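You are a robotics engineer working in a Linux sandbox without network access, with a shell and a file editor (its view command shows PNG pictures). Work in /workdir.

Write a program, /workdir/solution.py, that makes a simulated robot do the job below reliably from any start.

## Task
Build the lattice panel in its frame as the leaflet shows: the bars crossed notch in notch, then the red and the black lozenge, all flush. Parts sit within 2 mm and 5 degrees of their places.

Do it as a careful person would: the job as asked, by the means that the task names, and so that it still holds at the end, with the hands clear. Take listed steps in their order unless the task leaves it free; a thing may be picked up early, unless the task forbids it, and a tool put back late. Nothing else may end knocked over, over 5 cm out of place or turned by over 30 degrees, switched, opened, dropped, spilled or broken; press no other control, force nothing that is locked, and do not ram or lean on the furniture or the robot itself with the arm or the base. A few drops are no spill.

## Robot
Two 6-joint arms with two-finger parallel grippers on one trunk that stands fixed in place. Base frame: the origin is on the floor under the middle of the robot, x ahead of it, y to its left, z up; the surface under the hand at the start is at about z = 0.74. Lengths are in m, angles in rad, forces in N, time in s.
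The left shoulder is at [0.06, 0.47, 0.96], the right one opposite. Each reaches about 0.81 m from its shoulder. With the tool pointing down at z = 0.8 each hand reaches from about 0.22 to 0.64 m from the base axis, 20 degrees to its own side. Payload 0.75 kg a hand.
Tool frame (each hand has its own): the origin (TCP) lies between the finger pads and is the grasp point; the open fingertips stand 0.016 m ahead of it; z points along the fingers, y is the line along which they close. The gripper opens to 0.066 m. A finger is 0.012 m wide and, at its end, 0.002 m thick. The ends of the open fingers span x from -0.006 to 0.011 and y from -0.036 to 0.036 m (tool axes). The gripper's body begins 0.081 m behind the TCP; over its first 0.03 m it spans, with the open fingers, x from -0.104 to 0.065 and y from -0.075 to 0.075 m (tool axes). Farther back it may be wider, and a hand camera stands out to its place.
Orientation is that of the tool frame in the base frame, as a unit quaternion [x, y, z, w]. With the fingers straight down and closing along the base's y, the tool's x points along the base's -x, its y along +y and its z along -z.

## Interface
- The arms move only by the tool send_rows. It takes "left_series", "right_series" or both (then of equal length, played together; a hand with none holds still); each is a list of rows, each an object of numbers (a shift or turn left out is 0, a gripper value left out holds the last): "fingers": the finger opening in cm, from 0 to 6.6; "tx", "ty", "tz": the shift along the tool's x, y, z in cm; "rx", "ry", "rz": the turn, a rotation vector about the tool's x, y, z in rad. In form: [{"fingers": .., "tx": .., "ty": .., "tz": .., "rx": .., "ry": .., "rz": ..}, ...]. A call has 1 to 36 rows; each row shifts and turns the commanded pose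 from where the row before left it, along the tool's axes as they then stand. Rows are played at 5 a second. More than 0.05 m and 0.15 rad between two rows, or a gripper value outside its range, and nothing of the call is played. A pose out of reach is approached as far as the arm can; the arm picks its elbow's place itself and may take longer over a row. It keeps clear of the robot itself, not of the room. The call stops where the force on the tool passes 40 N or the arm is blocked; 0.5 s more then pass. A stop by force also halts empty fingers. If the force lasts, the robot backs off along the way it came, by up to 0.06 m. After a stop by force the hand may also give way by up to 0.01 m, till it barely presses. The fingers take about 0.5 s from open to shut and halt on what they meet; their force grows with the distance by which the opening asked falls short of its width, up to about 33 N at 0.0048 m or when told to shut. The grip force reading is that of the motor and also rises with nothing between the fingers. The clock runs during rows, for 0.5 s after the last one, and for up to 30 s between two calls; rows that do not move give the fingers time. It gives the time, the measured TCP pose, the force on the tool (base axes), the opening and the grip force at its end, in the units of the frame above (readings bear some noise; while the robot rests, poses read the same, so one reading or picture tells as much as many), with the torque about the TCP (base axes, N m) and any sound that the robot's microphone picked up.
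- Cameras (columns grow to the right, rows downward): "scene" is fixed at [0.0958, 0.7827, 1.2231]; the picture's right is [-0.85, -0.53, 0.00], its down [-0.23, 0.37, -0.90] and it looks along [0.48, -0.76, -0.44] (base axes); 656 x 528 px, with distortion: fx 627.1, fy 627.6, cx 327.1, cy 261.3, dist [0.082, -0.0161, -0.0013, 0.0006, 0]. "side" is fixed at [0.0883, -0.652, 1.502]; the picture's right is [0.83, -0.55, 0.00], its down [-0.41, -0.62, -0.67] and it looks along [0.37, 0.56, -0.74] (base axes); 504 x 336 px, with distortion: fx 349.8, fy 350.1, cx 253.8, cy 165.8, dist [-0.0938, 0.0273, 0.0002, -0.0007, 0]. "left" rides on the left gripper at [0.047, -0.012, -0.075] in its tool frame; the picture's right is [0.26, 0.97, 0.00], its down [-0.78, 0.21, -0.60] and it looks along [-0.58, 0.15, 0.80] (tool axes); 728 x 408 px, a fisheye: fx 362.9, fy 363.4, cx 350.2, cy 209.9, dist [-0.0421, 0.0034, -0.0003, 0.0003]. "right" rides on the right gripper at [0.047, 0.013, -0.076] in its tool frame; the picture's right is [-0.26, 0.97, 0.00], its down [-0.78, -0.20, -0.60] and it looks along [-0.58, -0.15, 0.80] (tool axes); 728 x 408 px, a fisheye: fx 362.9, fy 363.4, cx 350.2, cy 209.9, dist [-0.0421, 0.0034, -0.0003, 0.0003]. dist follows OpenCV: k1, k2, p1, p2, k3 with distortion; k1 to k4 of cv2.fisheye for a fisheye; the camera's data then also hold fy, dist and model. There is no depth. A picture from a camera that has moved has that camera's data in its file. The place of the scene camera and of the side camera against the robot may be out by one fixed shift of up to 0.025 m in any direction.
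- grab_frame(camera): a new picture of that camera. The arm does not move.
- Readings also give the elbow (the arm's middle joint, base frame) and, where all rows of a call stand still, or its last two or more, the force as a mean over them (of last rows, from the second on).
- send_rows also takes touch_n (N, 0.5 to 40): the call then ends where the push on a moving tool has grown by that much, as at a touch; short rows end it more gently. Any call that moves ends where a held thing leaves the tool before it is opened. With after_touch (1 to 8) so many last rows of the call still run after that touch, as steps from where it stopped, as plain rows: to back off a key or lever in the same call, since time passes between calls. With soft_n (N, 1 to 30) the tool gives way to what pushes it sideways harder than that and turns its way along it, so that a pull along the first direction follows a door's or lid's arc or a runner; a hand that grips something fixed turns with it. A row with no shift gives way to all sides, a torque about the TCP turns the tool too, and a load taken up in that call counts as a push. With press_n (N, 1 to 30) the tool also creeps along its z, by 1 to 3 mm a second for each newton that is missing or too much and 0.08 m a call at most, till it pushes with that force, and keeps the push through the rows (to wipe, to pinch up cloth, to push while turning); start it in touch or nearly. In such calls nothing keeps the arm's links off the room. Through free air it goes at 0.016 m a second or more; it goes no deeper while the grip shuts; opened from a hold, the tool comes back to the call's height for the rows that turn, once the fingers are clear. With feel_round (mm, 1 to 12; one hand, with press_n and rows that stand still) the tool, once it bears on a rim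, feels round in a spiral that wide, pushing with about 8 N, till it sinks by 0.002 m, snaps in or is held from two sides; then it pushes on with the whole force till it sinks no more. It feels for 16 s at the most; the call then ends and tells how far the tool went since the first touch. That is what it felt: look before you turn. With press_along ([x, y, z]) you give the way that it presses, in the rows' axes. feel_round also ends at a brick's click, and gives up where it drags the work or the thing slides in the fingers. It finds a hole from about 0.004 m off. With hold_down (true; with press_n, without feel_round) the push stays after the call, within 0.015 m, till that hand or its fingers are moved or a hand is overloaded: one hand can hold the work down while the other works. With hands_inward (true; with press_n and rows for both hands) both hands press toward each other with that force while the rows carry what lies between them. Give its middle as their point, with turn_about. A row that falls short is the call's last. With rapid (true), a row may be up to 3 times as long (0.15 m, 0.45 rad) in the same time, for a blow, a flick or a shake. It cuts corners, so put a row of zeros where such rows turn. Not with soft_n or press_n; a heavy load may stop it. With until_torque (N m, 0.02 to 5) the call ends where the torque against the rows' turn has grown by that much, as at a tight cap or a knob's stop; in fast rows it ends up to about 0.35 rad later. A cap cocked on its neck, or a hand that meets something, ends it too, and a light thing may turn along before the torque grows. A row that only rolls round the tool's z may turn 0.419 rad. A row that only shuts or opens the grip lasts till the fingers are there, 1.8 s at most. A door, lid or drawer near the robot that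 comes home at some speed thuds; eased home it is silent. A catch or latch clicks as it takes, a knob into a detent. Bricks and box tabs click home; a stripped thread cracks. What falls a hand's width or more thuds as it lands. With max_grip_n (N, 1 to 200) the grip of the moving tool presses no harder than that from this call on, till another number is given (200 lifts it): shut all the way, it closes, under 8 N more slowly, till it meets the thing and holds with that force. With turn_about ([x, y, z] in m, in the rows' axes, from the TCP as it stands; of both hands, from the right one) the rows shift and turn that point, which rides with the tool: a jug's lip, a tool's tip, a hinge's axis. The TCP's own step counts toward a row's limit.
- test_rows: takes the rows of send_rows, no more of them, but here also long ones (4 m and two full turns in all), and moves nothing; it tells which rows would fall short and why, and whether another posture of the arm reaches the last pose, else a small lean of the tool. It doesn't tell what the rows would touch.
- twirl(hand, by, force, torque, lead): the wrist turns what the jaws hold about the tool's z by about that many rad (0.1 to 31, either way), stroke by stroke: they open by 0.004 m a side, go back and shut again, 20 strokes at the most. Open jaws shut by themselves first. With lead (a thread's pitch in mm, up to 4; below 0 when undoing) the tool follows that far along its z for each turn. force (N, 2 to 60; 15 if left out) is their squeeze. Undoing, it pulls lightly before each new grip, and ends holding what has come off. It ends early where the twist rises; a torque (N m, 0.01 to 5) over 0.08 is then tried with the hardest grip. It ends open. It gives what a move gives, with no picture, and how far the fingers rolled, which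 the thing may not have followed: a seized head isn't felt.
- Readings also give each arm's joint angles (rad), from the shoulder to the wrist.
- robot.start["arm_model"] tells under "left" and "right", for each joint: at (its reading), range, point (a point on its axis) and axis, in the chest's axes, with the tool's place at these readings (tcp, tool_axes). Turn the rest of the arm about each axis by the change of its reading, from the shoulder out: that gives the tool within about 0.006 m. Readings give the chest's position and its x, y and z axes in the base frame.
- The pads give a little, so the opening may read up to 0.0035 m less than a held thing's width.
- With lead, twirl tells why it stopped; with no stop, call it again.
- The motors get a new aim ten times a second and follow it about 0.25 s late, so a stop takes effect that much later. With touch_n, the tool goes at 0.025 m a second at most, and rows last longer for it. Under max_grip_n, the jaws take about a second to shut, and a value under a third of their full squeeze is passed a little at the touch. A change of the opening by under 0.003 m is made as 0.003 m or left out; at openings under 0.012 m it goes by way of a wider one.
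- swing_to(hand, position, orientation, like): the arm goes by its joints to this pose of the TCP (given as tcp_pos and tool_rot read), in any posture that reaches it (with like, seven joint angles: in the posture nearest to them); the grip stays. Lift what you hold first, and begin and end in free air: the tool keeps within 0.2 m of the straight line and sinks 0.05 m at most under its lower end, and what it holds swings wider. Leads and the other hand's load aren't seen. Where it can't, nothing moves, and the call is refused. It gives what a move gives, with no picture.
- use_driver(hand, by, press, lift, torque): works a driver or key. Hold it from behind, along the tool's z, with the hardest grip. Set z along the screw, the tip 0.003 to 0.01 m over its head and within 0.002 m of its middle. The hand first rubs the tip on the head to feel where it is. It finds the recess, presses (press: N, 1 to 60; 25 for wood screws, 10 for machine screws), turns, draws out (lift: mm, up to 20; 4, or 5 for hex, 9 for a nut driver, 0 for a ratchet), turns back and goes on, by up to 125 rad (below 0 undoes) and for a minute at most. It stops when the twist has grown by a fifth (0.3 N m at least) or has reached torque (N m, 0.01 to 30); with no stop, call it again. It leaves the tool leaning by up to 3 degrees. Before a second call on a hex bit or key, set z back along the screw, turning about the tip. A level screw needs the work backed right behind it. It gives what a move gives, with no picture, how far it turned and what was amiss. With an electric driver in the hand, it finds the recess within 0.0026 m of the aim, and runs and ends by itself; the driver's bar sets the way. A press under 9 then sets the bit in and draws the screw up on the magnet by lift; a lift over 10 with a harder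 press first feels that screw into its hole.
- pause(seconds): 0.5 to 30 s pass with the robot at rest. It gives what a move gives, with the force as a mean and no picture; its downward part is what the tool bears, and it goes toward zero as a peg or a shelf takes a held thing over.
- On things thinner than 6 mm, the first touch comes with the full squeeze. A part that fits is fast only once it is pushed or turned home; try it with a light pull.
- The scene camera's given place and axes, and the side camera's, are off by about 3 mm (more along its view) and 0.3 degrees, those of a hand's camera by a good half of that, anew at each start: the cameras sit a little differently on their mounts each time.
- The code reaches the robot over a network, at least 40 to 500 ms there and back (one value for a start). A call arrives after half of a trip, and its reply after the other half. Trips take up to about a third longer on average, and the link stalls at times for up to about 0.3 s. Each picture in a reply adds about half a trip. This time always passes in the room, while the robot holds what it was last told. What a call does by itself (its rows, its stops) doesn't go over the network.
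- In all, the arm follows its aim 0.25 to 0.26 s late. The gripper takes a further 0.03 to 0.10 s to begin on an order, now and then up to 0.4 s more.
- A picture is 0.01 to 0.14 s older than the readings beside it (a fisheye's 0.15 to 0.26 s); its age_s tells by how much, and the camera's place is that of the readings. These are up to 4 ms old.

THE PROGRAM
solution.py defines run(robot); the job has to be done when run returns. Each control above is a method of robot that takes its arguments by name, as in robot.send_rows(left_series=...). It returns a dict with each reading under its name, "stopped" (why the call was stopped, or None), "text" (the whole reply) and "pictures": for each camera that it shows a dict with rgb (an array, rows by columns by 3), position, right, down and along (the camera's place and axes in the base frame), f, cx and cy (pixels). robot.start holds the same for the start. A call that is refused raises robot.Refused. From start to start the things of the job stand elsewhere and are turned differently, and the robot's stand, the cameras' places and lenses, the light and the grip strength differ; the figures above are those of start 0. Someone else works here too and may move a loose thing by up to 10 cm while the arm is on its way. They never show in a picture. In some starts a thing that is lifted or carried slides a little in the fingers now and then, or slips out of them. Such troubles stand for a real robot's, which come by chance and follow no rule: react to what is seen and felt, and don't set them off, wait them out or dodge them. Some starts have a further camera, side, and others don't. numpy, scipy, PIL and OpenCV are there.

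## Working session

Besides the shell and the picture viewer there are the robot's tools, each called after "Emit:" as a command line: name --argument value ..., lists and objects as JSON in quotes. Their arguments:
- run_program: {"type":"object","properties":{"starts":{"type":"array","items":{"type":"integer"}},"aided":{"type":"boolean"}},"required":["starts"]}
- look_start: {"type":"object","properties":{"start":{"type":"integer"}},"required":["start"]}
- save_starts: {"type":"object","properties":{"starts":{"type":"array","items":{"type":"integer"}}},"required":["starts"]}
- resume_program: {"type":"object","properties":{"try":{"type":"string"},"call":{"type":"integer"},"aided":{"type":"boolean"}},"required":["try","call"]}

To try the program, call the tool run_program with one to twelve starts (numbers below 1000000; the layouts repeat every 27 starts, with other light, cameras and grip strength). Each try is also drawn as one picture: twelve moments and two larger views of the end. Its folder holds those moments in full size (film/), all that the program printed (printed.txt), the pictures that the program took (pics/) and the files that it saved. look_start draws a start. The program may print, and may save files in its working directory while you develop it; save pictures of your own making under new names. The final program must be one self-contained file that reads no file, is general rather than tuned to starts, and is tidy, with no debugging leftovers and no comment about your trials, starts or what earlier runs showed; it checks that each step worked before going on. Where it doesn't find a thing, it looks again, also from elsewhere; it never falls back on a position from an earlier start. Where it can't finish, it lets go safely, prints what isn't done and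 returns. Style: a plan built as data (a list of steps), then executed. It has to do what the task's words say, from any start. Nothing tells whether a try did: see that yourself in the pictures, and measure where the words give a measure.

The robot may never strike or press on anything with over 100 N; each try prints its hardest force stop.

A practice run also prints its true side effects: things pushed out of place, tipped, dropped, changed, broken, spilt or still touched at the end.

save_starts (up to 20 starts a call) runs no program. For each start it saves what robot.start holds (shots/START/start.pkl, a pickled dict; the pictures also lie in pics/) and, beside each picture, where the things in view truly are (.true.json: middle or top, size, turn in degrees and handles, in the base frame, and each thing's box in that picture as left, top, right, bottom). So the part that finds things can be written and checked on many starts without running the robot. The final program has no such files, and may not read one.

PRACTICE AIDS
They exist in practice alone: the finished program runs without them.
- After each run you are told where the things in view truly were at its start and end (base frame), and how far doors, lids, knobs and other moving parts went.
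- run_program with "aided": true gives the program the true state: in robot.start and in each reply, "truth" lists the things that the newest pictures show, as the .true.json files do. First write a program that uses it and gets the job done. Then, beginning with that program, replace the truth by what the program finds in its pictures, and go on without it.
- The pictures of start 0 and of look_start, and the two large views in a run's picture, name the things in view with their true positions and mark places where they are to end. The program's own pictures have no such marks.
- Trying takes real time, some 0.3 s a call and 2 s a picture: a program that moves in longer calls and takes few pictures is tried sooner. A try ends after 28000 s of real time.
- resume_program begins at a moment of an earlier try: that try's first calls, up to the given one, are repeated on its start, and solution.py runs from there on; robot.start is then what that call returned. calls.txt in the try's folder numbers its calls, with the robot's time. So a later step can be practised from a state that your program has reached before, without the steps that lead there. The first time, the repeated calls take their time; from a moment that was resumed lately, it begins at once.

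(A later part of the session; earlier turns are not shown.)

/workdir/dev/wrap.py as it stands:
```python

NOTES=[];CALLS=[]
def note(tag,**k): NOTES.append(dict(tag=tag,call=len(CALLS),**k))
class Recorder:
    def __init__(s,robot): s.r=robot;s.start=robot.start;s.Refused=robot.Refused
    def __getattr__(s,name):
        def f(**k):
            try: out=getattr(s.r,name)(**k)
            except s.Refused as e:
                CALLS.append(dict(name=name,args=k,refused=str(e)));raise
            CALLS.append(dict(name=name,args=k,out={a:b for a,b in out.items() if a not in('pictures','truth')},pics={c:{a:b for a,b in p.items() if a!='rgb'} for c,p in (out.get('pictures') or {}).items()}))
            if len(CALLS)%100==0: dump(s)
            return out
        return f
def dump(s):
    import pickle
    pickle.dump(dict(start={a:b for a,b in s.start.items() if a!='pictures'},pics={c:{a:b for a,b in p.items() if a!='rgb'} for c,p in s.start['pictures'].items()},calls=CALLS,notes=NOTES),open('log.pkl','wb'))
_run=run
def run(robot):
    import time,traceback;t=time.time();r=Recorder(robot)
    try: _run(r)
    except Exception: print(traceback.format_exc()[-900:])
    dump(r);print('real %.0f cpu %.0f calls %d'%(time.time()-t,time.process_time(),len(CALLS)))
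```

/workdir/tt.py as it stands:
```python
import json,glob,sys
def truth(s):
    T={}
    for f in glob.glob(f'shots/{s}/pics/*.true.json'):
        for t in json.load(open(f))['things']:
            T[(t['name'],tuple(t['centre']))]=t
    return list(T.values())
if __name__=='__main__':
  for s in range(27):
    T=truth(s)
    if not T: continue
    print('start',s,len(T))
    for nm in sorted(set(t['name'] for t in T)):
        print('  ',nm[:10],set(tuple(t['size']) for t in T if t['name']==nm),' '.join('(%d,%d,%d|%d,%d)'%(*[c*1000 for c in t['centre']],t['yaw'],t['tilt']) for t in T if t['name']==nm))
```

View /workdir/v/a.png

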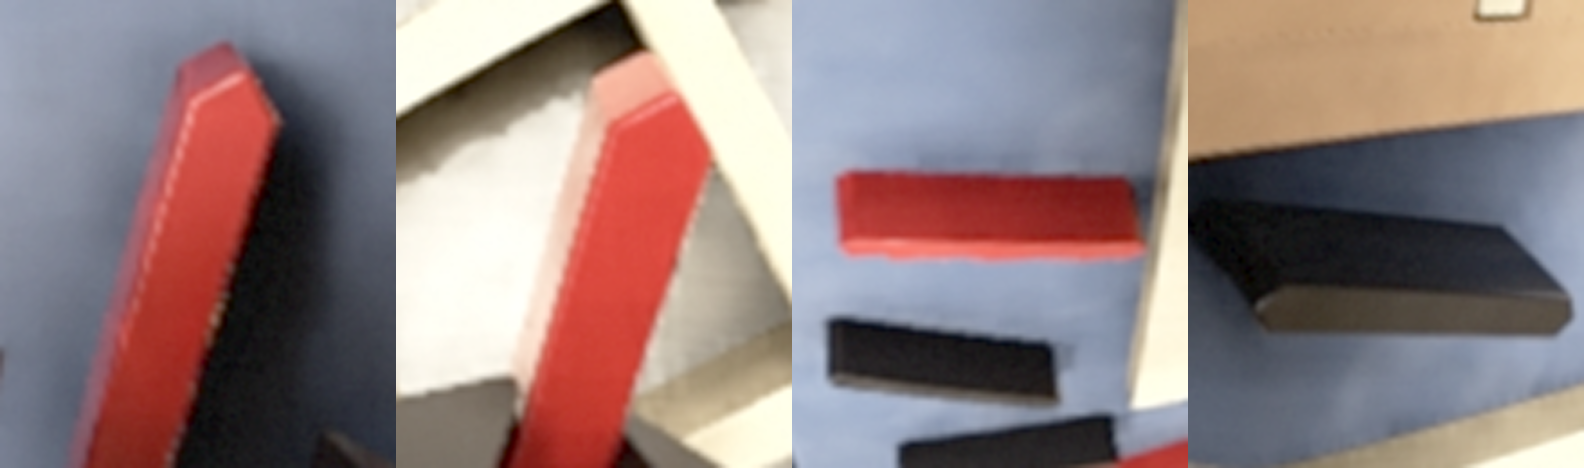

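```bash
cd /workdir && ls -la . src dev && cat build.sh r && wc -l src/* lib.py dev/wrap.py && cat src/a_geom.py
```

```text
.:
total 92
drwxr-xr-x  9 agent agent  4096 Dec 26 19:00 .
drwxr-xr-x 22 root  root   4096 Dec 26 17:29 ..
-rwxr-xr-x  1 agent agent   369 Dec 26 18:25 build.sh
drwxr-xr-x  2 agent agent  4096 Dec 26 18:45 dev
-rw-r--r--  1 agent agent  2692 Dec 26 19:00 lib.py
drwxr-xr-x  2 agent agent  4096 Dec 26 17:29 pics
-rwxr-xr-x  1 agent agent    85 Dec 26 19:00 r
drwxr-xr-x 18 agent agent  4096 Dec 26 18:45 runs
drwxr-xr-x 35 agent agent  4096 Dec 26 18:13 shots
-rw-r--r--  1 agent agent 36315 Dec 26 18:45 solution.py
drwxr-xr-x  2 agent agent  4096 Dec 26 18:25 src
drwxr-xr-x  3 agent agent  4096 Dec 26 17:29 start0
-rw-r--r--  1 agent agent   571 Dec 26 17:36 tt.py
drwxr-xr-x  2 agent agent  4096 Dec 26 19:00 v

dev:
total 120
drwxr-xr-x 2 agent agent 4096 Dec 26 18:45 .
drwxr-xr-x 9 agent agent 4096 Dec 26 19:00 ..
-rw-r--r-- 1 agent agent  960 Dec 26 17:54 a1.py
-rw-r--r-- 1 agent agent 1137 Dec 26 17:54 a2.py
-rw-r--r-- 1 agent agent 3546 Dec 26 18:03 a3.py
-rw-r--r-- 1 agent agent 1935 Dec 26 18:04 a4.py
-rw-r--r-- 1 agent agent  622 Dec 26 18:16 b1.py
-rw-r--r-- 1 agent agent  449 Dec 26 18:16 b2.py
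-rw-r--r-- 1 agent agent 1250 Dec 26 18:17 b3.py
-rw-r--r-- 1 agent agent  944 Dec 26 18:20 b4.py
-rw-r--r-- 1 agent agent 1302 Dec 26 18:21 b5.py
-rw-r--r-- 1 agent agent 1103 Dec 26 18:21 b6.py
-rw-r--r-- 1 agent agent  114 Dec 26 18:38 c1.py
-rw-r--r-- 1 agent agent 1226 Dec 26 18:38 c2.py
-rw-r--r-- 1 agent agent 1272 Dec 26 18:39 c3.py
-rw-r--r-- 1 agent agent  657 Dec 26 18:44 c4.py
-rw-r--r-- 1 agent agent 1188 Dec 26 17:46 e2.py
-rw-r--r-- 1 agent agent 1375 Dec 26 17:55 e3.py
-rw-r--r-- 1 agent agent  581 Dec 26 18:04 e4.py
-rw-r--r-- 1 agent agent 2786 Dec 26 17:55 k0.py
-rw-r--r-- 1 agent agent  600 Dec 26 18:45 mkres.py
-rw-r--r-- 1 agent agent 1175 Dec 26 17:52 plot.py
-rw-r--r-- 1 agent agent 1592 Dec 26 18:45 res.py
-rw-r--r-- 1 agent agent 3811 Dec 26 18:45 tmp.py
-rw-r--r-- 1 agent agent 5029 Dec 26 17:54 v0.py
-rw-r--r-- 1 agent agent 1173 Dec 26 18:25 wrap.py
-rw-r--r-- 1 agent agent 3796 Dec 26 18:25 x1.py
-rw-r--r-- 1 agent agent  911 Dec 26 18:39 x2.py
-rw-r--r-- 1 agent agent 2219 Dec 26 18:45 x3.py

src:
total 44
drwxr-xr-x 2 agent agent  4096 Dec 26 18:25 .
drwxr-xr-x 9 agent agent  4096 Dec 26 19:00 ..
-rw-r--r-- 1 agent agent  3858 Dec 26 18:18 a_geom.py
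-rw-r--r-- 1 agent agent 20317 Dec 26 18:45 b_vision.py
-rw-r--r-- 1 agent agent  6326 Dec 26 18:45 c_arm.py
-rw-r--r-- 1 agent agent   830 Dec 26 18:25 d_survey.py
#!/bin/bash
# build.sh [main.py] : dev build;  build.sh final : tidy build
cd /workdir
if [ "$1" = final ]; then cat src/[a-z]_*.py | grep -v '# dbg$' > solution.py
elif [ -n "$1" ]; then cat src/[a-y]_*.py $1 dev/wrap.py > solution.py
else cat src/[a-z]_*.py dev/wrap.py > solution.py; fi
python3 -c "compile(open('solution.py').read(),'s','exec')"; wc -l solution.py
#!/bin/bash
cd /workdir; rm -f v/a.png; PYTHONPATH=$PYTHONPATH:/workdir python3 "$@"
  131 src/a_geom.py
  411 src/b_vision.py
  134 src/c_arm.py
   20 src/d_survey.py
   41 lib.py
   23 dev/wrap.py
  760 total
"""Builds the lattice panel: six notched bars, then the red and the black lozenge.

Poses are 4 x 4 matrices in the base frame. A part's x runs along it, y through its
thickness and z up; the frame's origin is the middle of its top.
"""
import itertools
from dataclasses import dataclass, field

import cv2
import numpy as np
from scipy.spatial.transform import Rotation

MM, DEG = 1e-3, np.pi / 180
X, Y, Z = np.eye(3)
HANDS = ("left", "right")

TABLE = 0.740
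PANEL = TABLE + 24 * MM
PITCH = 58 * MM
FRAME_OUT, FRAME_IN = 132 * MM, 112 * MM


# ---------------------------------------------------------------- geometry

def turn(vector):
    return cv2.Rodrigues(np.asarray(vector, float))[0]


def rotvec(matrix):
    return Rotation.from_matrix(matrix).as_rotvec()


def pose(position=(0, 0, 0), rotation=np.eye(3)):
    out = np.eye(4)
    out[:3, :3], out[:3, 3] = rotation, position
    return out


def level(x, y, z, yaw):
    return pose((x, y, z), turn(Z * yaw))


def spin(axis, angle):
    return pose(rotation=turn(axis * angle))


def inverse(m):
    return pose(-m[:3, :3].T @ m[:3, 3], m[:3, :3].T)


def carry(m, points):
    return np.asarray(points) @ m[:3, :3].T + m[:3, 3]


def nudged(m, step):
    """Shifts a pose by step[:3] and turns it about its own origin by step[3:] (base axes)."""
    return pose(m[:3, 3] + step[:3], turn(step[3:]) @ m[:3, :3])


def gap(a, b):
    """The step that nudges b into a."""
    return np.r_[a[:3, 3] - b[:3, 3], rotvec(a[:3, :3] @ b[:3, :3].T)]


def raised(m, height):
    return pose(Z * height) @ m


def yaw_of(m):
    return np.arctan2(m[1, 0], m[0, 0])


def wrap(angle, period=2 * np.pi):
    return (angle + period / 2) % period - period / 2


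def norm(v):
    return np.linalg.norm(v, axis=-1)


def unit(v):
    return v / (norm(v)[..., None] + 1e-15)


def spread(m, shift, tilt, about=None):
    """Covariance of a step of m, given deviations along and about m's own axes."""
    axes = np.kron(np.eye(2), m[:3, :3])
    if about is not None:
        axes[:3, 3:] = np.cross(m[:3, :3].T, m[:3, 3] - about).T
    sigma = np.r_[np.ones(3) * shift * MM, np.ones(3) * tilt * DEG]
    return axes * sigma ** 2 @ axes.T


# ---------------------------------------------------------------- kinematics

UPPER_ARM, ELBOW_BEND, FOREARM, HAND_LENGTH = 0.30585, 0.196, 0.300, 0.1998
SHOULDER = {"left": np.array([0.06, 0.47, 0.96]), "right": np.array([0.06, -0.47, 0.96])}
POINTING_DOWN = spin(Y, np.pi)


def forward(hand, q):
    waist = turn(Z * q[0])
    elbow = SHOULDER[hand] + waist @ turn(Y * (q[1] + ELBOW_BEND))[:, 2] * UPPER_ARM
    forearm = waist @ turn(Y * (q[1] + q[2]))
    tool = forearm @ turn(Z * q[3]) @ turn(Y * q[4]) @ turn(Z * q[5])
    return pose(elbow + forearm[:, 2] * FOREARM + tool[:, 2] * HAND_LENGTH, tool)


def wrist_of(hand, tool):
    return tool[..., :3, 3] - tool[..., :3, 2] * HAND_LENGTH - SHOULDER[hand]


def joints(hand, tool):
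    w = wrist_of(hand, tool)
    cosine = (w @ w - UPPER_ARM ** 2 - FOREARM ** 2) / (2 * UPPER_ARM * FOREARM)
    bend = np.arccos(np.clip(cosine, -1, 1))
    waist = np.arctan2(w[1], w[0])
    lift = np.arctan2(norm(w[:2]), w[2]) - np.arctan2(FOREARM * np.sin(bend), UPPER_ARM + FOREARM * np.cos(bend))
    r = (turn(Z * waist) @ turn(Y * (lift + bend))).T @ tool[:3, :3]
    return np.array([waist, lift - ELBOW_BEND, bend + ELBOW_BEND, np.arctan2(r[1, 2], r[0, 2]),
                     np.arccos(np.clip(r[2, 2], -1, 1)), np.arctan2(r[2, 1], -r[2, 0])])


def hand_pose(position, yaw=0.0, lean=0.0, side=0.0):
    """Fingers down and the camera behind them; lean points them ahead, side to the left."""
    return level(*position, yaw) @ spin(X, side) @ spin(Y, -lean) @ POINTING_DOWN


def read_pose(reading, hand):
    return pose(reading[hand + "_tcp_pos"], Rotation.from_quat(reading[hand + "_tool_rot"]).as_matrix())
```

```bash
cd /workdir && cat src/b_vision.py
```

```text
# ---------------------------------------------------------------- models of the things

def box(x0, x1, y0, y1, z0, z1):
    return np.array([(x0, y0), (x1, y0), (x1, y1), (x0, y1)]) * MM, z0 * MM, z1 * MM


def all_round(prisms):
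    return [(outline @ turn(Z * k * np.pi / 2)[:2, :2].T, z0, z1) for outline, z0, z1 in prisms for k in range(4)]


def planes_of(prism):
    """Eight rows (normal, offset) that bound a prism."""
    outline, z0, z1 = prism
    sides = unit(np.cross(np.c_[np.roll(outline, -1, 0) - outline, np.zeros(len(outline))], Z))
    rows = [np.r_[n, n[:2] @ p] for n, p in zip(sides, outline)] + [np.r_[Z, z1], np.r_[-Z, -z0]]
    return np.array(rows + rows[-1:] * (8 - len(rows)))


class Shape:
    """Points along the edges of a union of prisms, and the coarse blocks that hide things behind it."""

    def __init__(self, cue, size, prisms, blocks, step):
        self.cue, self.size = cue, np.array(size) * MM
        self.blocks = np.array([planes_of(b) for b in blocks])
        rows = []
        for prism in prisms:
            outline, z0, z1 = prism
            sides = planes_of(prism)[:len(outline), :3]
            for k, (a, b) in enumerate(zip(outline, np.roll(outline, -1, 0))):
                rows += self.sample(np.r_[a, z1], np.r_[b, z1], Z, sides[k], step)
                rows += self.sample(np.r_[a, z0], np.r_[b, z0], -Z, sides[k], step)
                rows += self.sample(np.r_[a, z0], np.r_[a, z1], sides[k - 1], sides[k], step)
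        rows = np.array(rows)
        solids = np.array([planes_of(p) for p in prisms])
        for a, b in ((1, -1), (-1, 1)):
            beside = rows[:, 0] + 1e-4 * (a * rows[:, 2] + b * rows[:, 3])
            rows = rows[~(solids[..., :3] @ beside.T < solids[..., 3:]).all(1).any(0)]
        self.edges = rows

    @staticmethod
    def sample(a, b, face, other_face, step):
        count = max(2, int(norm(b - a) / (step * MM)))
        return [(a + (b - a) * t, unit(b - a), face, other_face) for t in (np.arange(count) + 0.5) / count]


def bar_shape():
    cuts = [-119.5, -62.3, -53.7, -4.3, 4.3, 53.7, 62.3, 119.5]
    prisms = [box(-119.5, 119.5, -4, 4, -10, 0)] + [box(a, b, -4, 4, 0, 10) for a, b in zip(cuts[::2], cuts[1::2])]
    return Shape("bar", (239, 8, 20), prisms, [box(-119.5, 119.5, -4, 4, -10, 10)], 2.5)


def slat_shape(cue):
    prism = np.array([(-34.5, 0), (-31, -3.5), (31, -3.5), (34.5, 0), (31, 3.5), (-31, 3.5)]) * MM, -9.5 * MM, 9.5 * MM
    return Shape(cue, (69, 7, 19), [prism], [prism], 1.3)


def frame_shape():
    cuts = [-112, -62.6, -53.4, -4.6, 4.6, 53.4, 62.6, 120]
    rail = [box(120, 132, -120, 132, -20, 0)] + [box(112, 120, a, b, -20, 0) for a, b in zip(cuts[::2], cuts[1::2])]
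    return Shape("frame", (264, 264, 20), all_round(rail), all_round([box(112, 132, -132, 132, -20, 0)]), 3.5)


def finger_outline(opening):
    """Edge points of both fingers in the tool frame, as rows of a Shape's edges."""
    a, b, c, d, e = np.array([(8.24, 0.08, 15.67), (-1.42, -0.06, 15.32), (-21.43, 5.58, -40),
                              (8.24, 1.86, 15.67), (15.48, 17.3, -20)]) * MM
    rows = np.array(Shape.sample(a, b, Z, Z, 1) + Shape.sample(b, b + 0.6 * (c - b), -X, -X, 1.5)
                    + Shape.sample(d, d + 0.8 * (e - d), Y, Y, 1.5))
    rows[:, 0, 1] += opening / 2
    return np.concatenate([rows, rows * (1, -1, 1)])


SHAPES = {"frame": frame_shape(), "bar": bar_shape(), "red": slat_shape("red"), "black": slat_shape("black")}
FINGER_HULLS = [
    np.array([(8.3, 0, 15.7), (8.3, 1.8, 15.7), (-1.5, 0, 15.4), (-1.5, 1.8, 15.4), (-28, 7.4, -58), (-28, 28, -58),
              (19.5, 26, -39.5), (18.3, 6, -39.5), (18, 28, -60), (19, 8, -60)]) * MM,
    np.array([(17 + 11.5 * np.cos(a), y, -52 + 11.5 * np.sin(a)) for a in np.arange(0, 6.2, 0.62) for y in (7, 29)]
             + list(itertools.product((-25, 20), (7, 29), (-60, -85)))) * MM]


# ---------------------------------------------------------------- pictures

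def ramp(value, zero, one):
    return np.clip((value - zero) / (one - zero), 0, 1)


def lookup(image, pixels):
    flat = pixels.reshape(len(pixels), -1, 2).astype(np.float32)
    values = cv2.remap(image, flat[..., 0], flat[..., 1], cv2.INTER_LINEAR, borderMode=cv2.BORDER_CONSTANT)
    return values.reshape(pixels.shape[:-1] + image.shape[2:])


def camera_pose(picture):
    u, _, vt = np.linalg.svd(np.array([picture["right"], picture["down"], picture["along"]]).T)
    return pose(picture["position"], u @ vt)


class View:
    """A hand camera's picture, with the joint angles and the finger opening that go with it."""

    def __init__(self, hand, picture, opening, given_mount):
        self.hand, self.rgb, self.opening = hand, picture["rgb"], opening
        self.focal = np.array([picture["f"], picture["fy"]])
        self.centre = np.array([picture["cx"], picture["cy"]])
        self.distortion = np.r_[picture["dist"][::-1], 1]
        self.camera = camera_pose(picture)
        self.q = joints(hand, self.camera @ inverse(given_mount))
        self.tool = self.clear = self.cast = self.maps = None

    def calibrate(self, model):
        self.tool = model.tool(self.q)
        self.camera = self.tool @ model.mount
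        self.cast, self.maps = model.cast, {}
        self.clear = np.zeros(self.rgb.shape[:2], np.float32)
        cv2.circle(self.clear, tuple(self.centre.astype(int).tolist()), 372, 1, -1)
        for hull, side in itertools.product(FINGER_HULLS, (1, -1)):
            points = (hull + Y * self.opening / 2) * (1, side, 1)
            points = np.concatenate([(points[:, None] * t + points * (1 - t)).reshape(-1, 3) for t in (0.25, 0.5)])
            cv2.fillConvexPoly(self.clear, cv2.convexHull(self.pixels(carry(self.tool, points)).astype(np.int32)), 0)
        self.clear = cv2.erode(self.clear, np.ones((7, 7), np.uint8), borderValue=0)
        return self

    @property
    def eye(self):
        return self.camera[:3, 3]

    def pixels(self, points):
        local = (points - self.eye) @ self.camera[:3, :3]
        radius = np.hypot(local[..., 0], local[..., 1]) + 1e-12
        angle = np.minimum(np.arctan2(radius, local[..., 2]), 1.6)
        scale = angle * np.polyval(self.distortion, angle ** 2) / radius
        return local[..., :2] * scale[..., None] * self.focal + self.centre

    def colours(self):
        """Log brightness and the red-green and green-blue log ratios, without the camera's cast."""
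        logs = np.log(cv2.GaussianBlur(self.rgb.astype(np.float32), (0, 0), 0.9) + 8) - self.cast.astype(np.float32)
        return logs.max(2), logs[..., 0] - logs[..., 1], logs[..., 1] - logs[..., 2]

    def cue(self, name):
        """How much each pixel looks like the named material, from 0 to 1."""
        if not self.maps:
            light, rg, gb = self.colours()
            lit = ramp(light, np.log(32), np.log(52))
            self.maps = {
                "frame": ramp(rg + gb, 0.1, 0.25) * ramp(rg, 0.9, 0.7),
                "wood": ramp(rg + gb, -0.05, 0.03),
                "table": ramp(rg + gb, -0.06, -0.16) * lit,
                "red": ramp(rg, 0.45, 0.8),
                "bar": ramp(rg + gb, -0.15, -0.03) * ramp(rg, 0.25, 0.12) * ramp(light, np.log(70), np.log(150)),
                "black": ramp(light, np.log(115), np.log(70)) * ramp(rg + gb, -0.32, -0.17) * ramp(rg, 0.45, 0.25),
                "finger": ramp(light, np.log(150), np.log(40))}
        return self.maps[name].astype(np.float32, copy=False)


def hidden(eye, points, scenery):
    """Which points lie behind the blocks of the (shape, pose) pairs."""
    out = np.zeros(len(points), bool)
    for shape, place in scenery:
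        back = inverse(place)
        start, end = carry(back, points), carry(back, eye)
        normals, offsets = shape.blocks[..., :3], shape.blocks[..., 3:] - 0.05 * MM
        room, rate = offsets - normals @ start.T, normals @ (end - start).T + 1e-12
        reach = room / rate
        out |= (np.where(rate < 0, reach, 0).max(1).clip(0) < np.where(rate > 0, reach, 1).min(1)).any(0)
    return out


# ---------------------------------------------------------------- fitting models to pictures

@dataclass
class Fit:
    pose: np.ndarray
    information: np.ndarray = field(default_factory=lambda: np.zeros((6, 6)))
    seen: float = 0.0       # the share of the outline that is in view
    support: float = 0.0    # the share of that which lies on an edge of the right colour


def visible_edges(view, shape, place, scenery):
    """The edge points that the view can show, their tangents, outward directions, and which are outline."""
    points = carry(place, shape.edges[:, 0])
    tangent, face, other_face = (shape.edges[:, k] @ place[:3, :3].T for k in (1, 2, 3))
    sight = unit(view.eye - points)
    facing = np.array([(sight * face).sum(1), (sight * other_face).sum(1)])
    outward = unit(np.cross(tangent, sight))
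    outward *= np.sign((outward * (face + other_face)).sum(1))[:, None]
    keep = (facing.max(0) > 0) & (np.abs((tangent * sight).sum(1)) < 0.97)
    keep[keep] = ~hidden(view.eye, points[keep], [(shape, place)])
    rim = keep & (facing.min(0) <= 0)
    rim[rim] = ~hidden(view.eye, (points + 0.4 * MM * outward - 0.04 * sight)[rim], [(shape, place)])
    whole = max(rim.sum(), 1)
    keep &= rim | (np.abs(facing).min(0) > 0.07)
    keep &= lookup(view.clear, view.pixels(points)) > 0.5
    keep[keep] = ~hidden(view.eye, points[keep], scenery)
    return points[keep], tangent[keep], outward[keep], rim[keep], (rim & keep).sum() / whole


def find_edges(view, cue, points, tangent, outward, rim, radius):
    """Searches across each edge point; gives the pixels found, the normals there and which are good."""
    at = view.pixels(points)
    along = unit(view.pixels(points + 1e-4 * tangent) - at)
    normal = along[:, ::-1] * (-1, 1)
    normal *= np.sign(((view.pixels(points + 1e-4 * outward) - at) * normal).sum(1))[:, None]
    offsets = np.arange(-radius - 3, radius + 3.1, 0.5)
    line = at[:, None] + normal[:, None] * offsets[:, None]
    material = lookup(view.cue("wood" if cue in ("bar", "frame") and radius <= 3 else cue), line)
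    rows = np.arange(len(at))
    if radius > 3:
        drop = cv2.filter2D(material, -1, np.r_[np.ones(6), 0, -np.ones(6)][None] / 6)[:, 6:-6]
        best = (drop - 0.25 * np.abs(offsets[6:-6]) / radius).argmax(1)
        return line[rows, best + 6], normal, rim & (drop[rows, best] > 0.3)
    colour = np.mean([lookup(view.rgb, line + k * along[:, None]) for k in (-1, 0, 1)], 0)
    contrast = norm(np.roll(colour, -2, 1) - np.roll(colour, 2, 1))
    best = contrast[:, 6:-6].argmax(1) + 6
    before, peak, after = (contrast[rows, best + k] for k in (-1, 0, 1))
    shift = offsets[best] + 0.25 * np.clip((before - after) / (before - 2 * peak + after - 1e-6), -2, 2)
    good = (peak > 14) & (peak >= before) & (peak >= after) & (material[rows, best - 5] > 0.3)
    return at + normal * shift[:, None], normal, good


def refine(view, place, guess, covariance, points, found, normal, scale):
    """Robust Gauss-Newton steps that bring the points onto the edges found for them."""
    local, prior = carry(inverse(place), points), np.linalg.inv(covariance)
    for k in range(5):
        points = carry(place, local)
        at = view.pixels(points)
        miss = ((at - found) * normal).sum(1)
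        slope = np.stack([((view.pixels(points + 1e-5 * axis) - at) * normal).sum(1) for axis in (X, Y, Z)], 1) / 1e-5
        jacobian = np.c_[slope, np.cross(points - place[:3, 3], slope)]
        sigma = max(0.6, scale / (1.5 + k))
        weight = 0.25 / (sigma * (1 + (miss / sigma) ** 2)) ** 2
        information = jacobian.T * weight @ jacobian
        place = nudged(place, -np.linalg.solve(information + prior, jacobian.T @ (weight * miss) + prior @ gap(place, guess)))
    return place, information, miss


def fit(view, shape, guess, covariance, scenery=(), radii=(12, 6, 3, 2), start=None):
    """Moves a shape from the guess onto its edges in the picture."""
    place = guess if start is None else start
    for radius in radii:
        points, tangent, outward, rim, seen = visible_edges(view, shape, place, scenery)
        if rim.sum() < 12:
            return Fit(guess)
        found, normal, good = find_edges(view, shape.cue, points, tangent, outward, rim, radius)
        place, information, miss = refine(view, place, guess, covariance, points[good], found[good], normal[good], radius)
    return Fit(place, information, seen, (rim[good] & (np.abs(miss) < 1.2)).sum() / rim.sum())


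def fit_fingers(view, mount):
    """The tool's pose in the camera's frame, from the fingers' outline."""
    view.camera = np.eye(4)
    place = guess = inverse(mount)
    edges = finger_outline(view.opening)
    for radius in (16, 8, 3, 2):
        points, tangent, outward = carry(place, edges[:, 0]), edges[:, 1] @ place[:3, :3].T, edges[:, 2] @ place[:3, :3].T
        found, normal, good = find_edges(view, "finger", points, tangent, outward, np.ones(len(points), bool), radius)
        place, information, _ = refine(view, place, guess, spread(guess, 2, 0.3, np.zeros(3)),
                                       points[good], found[good], normal[good], radius)
    return Fit(place, information)


# ---------------------------------------------------------------- searching the table

CELL = 2 * MM


class Ground:
    """A grid over a stretch of the table, onto which pictures are laid out."""

    def __init__(self, x0, x1, y0, y1):
        self.origin = np.array([x0, y0])
        self.points = np.stack(np.meshgrid(np.arange(x0, x1, CELL), np.arange(y0, y1, CELL), indexing="ij"), -1)

    @classmethod
    def around(cls, place, half):
        x, y = place[:2, 3]
        return cls(x - half, x + half, y - half, y + half)

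    def average(self, views, cue, height):
        """The cue's mean over the views at this height, and how well each spot is seen."""
        points = np.dstack([self.points, np.full(self.points.shape[:2], height)])
        total = weights = 0
        for view in views:
            at, sight = view.pixels(points), view.eye - points
            weight = lookup(view.clear, at) * ramp(sight[..., 2] / norm(sight), 0.4, 0.85) * ramp(norm(sight), 0.75, 0.4)
            total, weights = total + weight * lookup(view.cue(cue), at), weights + weight
        return total / (weights + 1e-6), np.minimum(weights * 4, 1)

    def matches(self, views, shape, height, yaws, count, within=np.inf):
        """The best level poses of a shape that lie apart from each other, each with a score up to 1."""
        mean, known = self.average(views, shape.cue, height)
        evidence = ((mean - 0.5) * known).astype(np.float32)
        scores = np.array([cv2.filter2D(evidence, -1, template(shape, yaw), borderType=cv2.BORDER_CONSTANT) for yaw in yaws])
        score, yaw_at, out = scores.max(0), np.asarray(yaws)[scores.argmax(0)], []
        score[norm(self.points - self.points.mean((0, 1))) > within] = -1
        for _ in range(count):
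            at = np.unravel_index(score.argmax(), score.shape)
            place = level(*self.points[at], height, yaw_at[at])
            out.append((float(score[at]), place))
            local = np.abs((self.points - place[:2, 3]) @ place[:2, :2])
            score[(local < shape.size[:2] / 2 + (10 * MM, 15 * MM)).all(-1)] = -1
        return out


def template(shape, yaw):
    """A kernel that favours the shape's material inside its outline and none around it."""
    half = shape.size[:2] / 2
    ticks = np.arange(-int(norm(half + 16 * MM) / CELL), int(norm(half + 16 * MM) / CELL) + 1) * CELL
    local = np.stack(np.meshgrid(ticks, ticks, indexing="ij"), -1) @ turn(Z * yaw)[:2, :2]
    outside = (np.abs(local) - half).max(-1)
    if shape.cue == "frame":
        outside = np.maximum(outside, FRAME_IN - FRAME_OUT - outside)
    core = ramp(outside, 1 * MM, -1 * MM)
    around = ramp(np.abs(outside - 12 * MM), 4 * MM, 2 * MM)
    return (core / core.sum() - around / around.sum()).astype(np.float32)


# ---------------------------------------------------------------- calibration

@dataclass
class ArmModel:
    """What turns joint readings into the true poses of a hand and its camera."""
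    hand: str
    mount: np.ndarray
    offsets: np.ndarray = field(default_factory=lambda: np.zeros(9))
    cast: np.ndarray = field(default_factory=lambda: np.zeros(3))

    def tool(self, q):
        return pose(self.offsets[6:]) @ forward(self.hand, q + self.offsets[:6])

    def joints(self, tool):
        return joints(self.hand, pose(-self.offsets[6:]) @ tool) - self.offsets[:6]


def camera_spread(view, place, shift, tilt):
    """How a thing's pose seems to vary because the camera's pose is uncertain."""
    return spread(place, shift, tilt, view.eye)


def whitener(information, slack):
    return np.linalg.inv(np.linalg.cholesky(np.linalg.inv(information + 1e-3 * np.eye(6)) + slack))


def solve_arms(given, frame, sightings, finger_fits):
    """Joint offsets, camera mounts and the frame's pose that best explain the sightings."""
    prior = np.r_[np.array([15, 15, 20, 30, 30, 45]) * 1e-3, np.ones(3) * 1.5 * MM, np.ones(3) * 2 * MM, np.ones(3) * 0.3 * DEG]

    def unpack(v):
        models = {}
        for hand, own in zip(HANDS, v[3:].reshape(2, -1) * prior):
            models[hand] = ArmModel(hand, nudged(given[hand].mount, own[9:]), own[:9], given[hand].cast)
        return models, nudged(frame, np.array([v[0], v[1], 0, 0, 0, v[2]]) * 0.03)

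    def misses(v):
        models, place = unpack(v)
        out = [v]
        for view, camera, found, white in sightings:
            model = models[view.hand]
            out.append(white @ gap(camera @ inverse(model.tool(view.q) @ model.mount) @ place, found))
        for hand, found, white in finger_fits:
            out.append(white @ gap(inverse(models[hand].mount), found))
        return np.concatenate(out)

    v = np.zeros(33)
    for scale in (1e3, 30, 10, 4, 3, 3):
        miss = misses(v)
        weight = np.r_[np.ones(33), np.repeat(1 / (1 + (norm(miss[33:].reshape(-1, 6)) / scale) ** 2), 6)]
        jacobian = np.array([misses(v + 1e-4 * step) - miss for step in np.eye(33)]).T / 1e-4
        v -= np.linalg.solve(jacobian.T * weight @ jacobian, jacobian.T @ (weight * miss))
    return unpack(v)


def colour_cast(views):
    """A camera's tint, as log gains of red, green and blue, judged by the table's blue."""
    samples = []
    for view in views:
        light, rg, gb = view.colours()
        blue = (rg + gb < -0.15) & (light > np.log(80)) & (view.clear > 0)
        samples.append(np.c_[rg[blue], gb[blue]][::20])
    rg, gb = np.median(np.concatenate(samples), 0)
    return np.array([rg + 0.11, 0, -gb - 0.20]).clip(-0.12, 0.12)


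def find_frame(views):
    return Ground(0.2, 0.85, -0.35, 0.45).matches(views, SHAPES["frame"], PANEL, np.arange(-45, 45, 3) * DEG, 1)[0]


def calibrate(views, given):
    """Calibrates both arms on their pictures of the frame; gives their models and the frame's pose."""
    finger_fits = []
    for view in views:
        found = fit_fingers(view.calibrate(given[view.hand]), given[view.hand].mount)
        finger_fits.append((view.hand, found.pose, whitener(found.information, spread(found.pose, 1.0, 0.5))))
        view.calibrate(given[view.hand])
    shape, frame = SHAPES["frame"], find_frame(views)[1]
    for shift, tilt, radii in ((8, 2.5, (24, 24, 12, 12, 6, 3, 2)), (4, 1.5, (20, 12, 6, 3, 2)), (2, 0.7, (10, 5, 3, 2))):
        sightings = []
        for view in views:
            start = frame
            if shift > 5:
                yaws = yaw_of(frame) + np.arange(-6, 7, 2) * DEG
                start = Ground.around(frame, 0.2).matches([view], shape, PANEL, yaws, 1, 0.045)[0][1]
            found = fit(view, shape, frame, camera_spread(view, frame, shift, tilt), radii=radii, start=start)
            if found.seen > 0.25 and found.support > 0.65:
                slack = camera_spread(view, frame, 0.5, 0.15) + spread(frame, 0.05, 0.02)
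                sightings.append((view, view.camera, found.pose, whitener(found.information, slack)))
        models, frame = solve_arms(given, frame, sightings, finger_fits)
        for view in views:
            view.calibrate(models[view.hand])
    return models, frame, sightings
```

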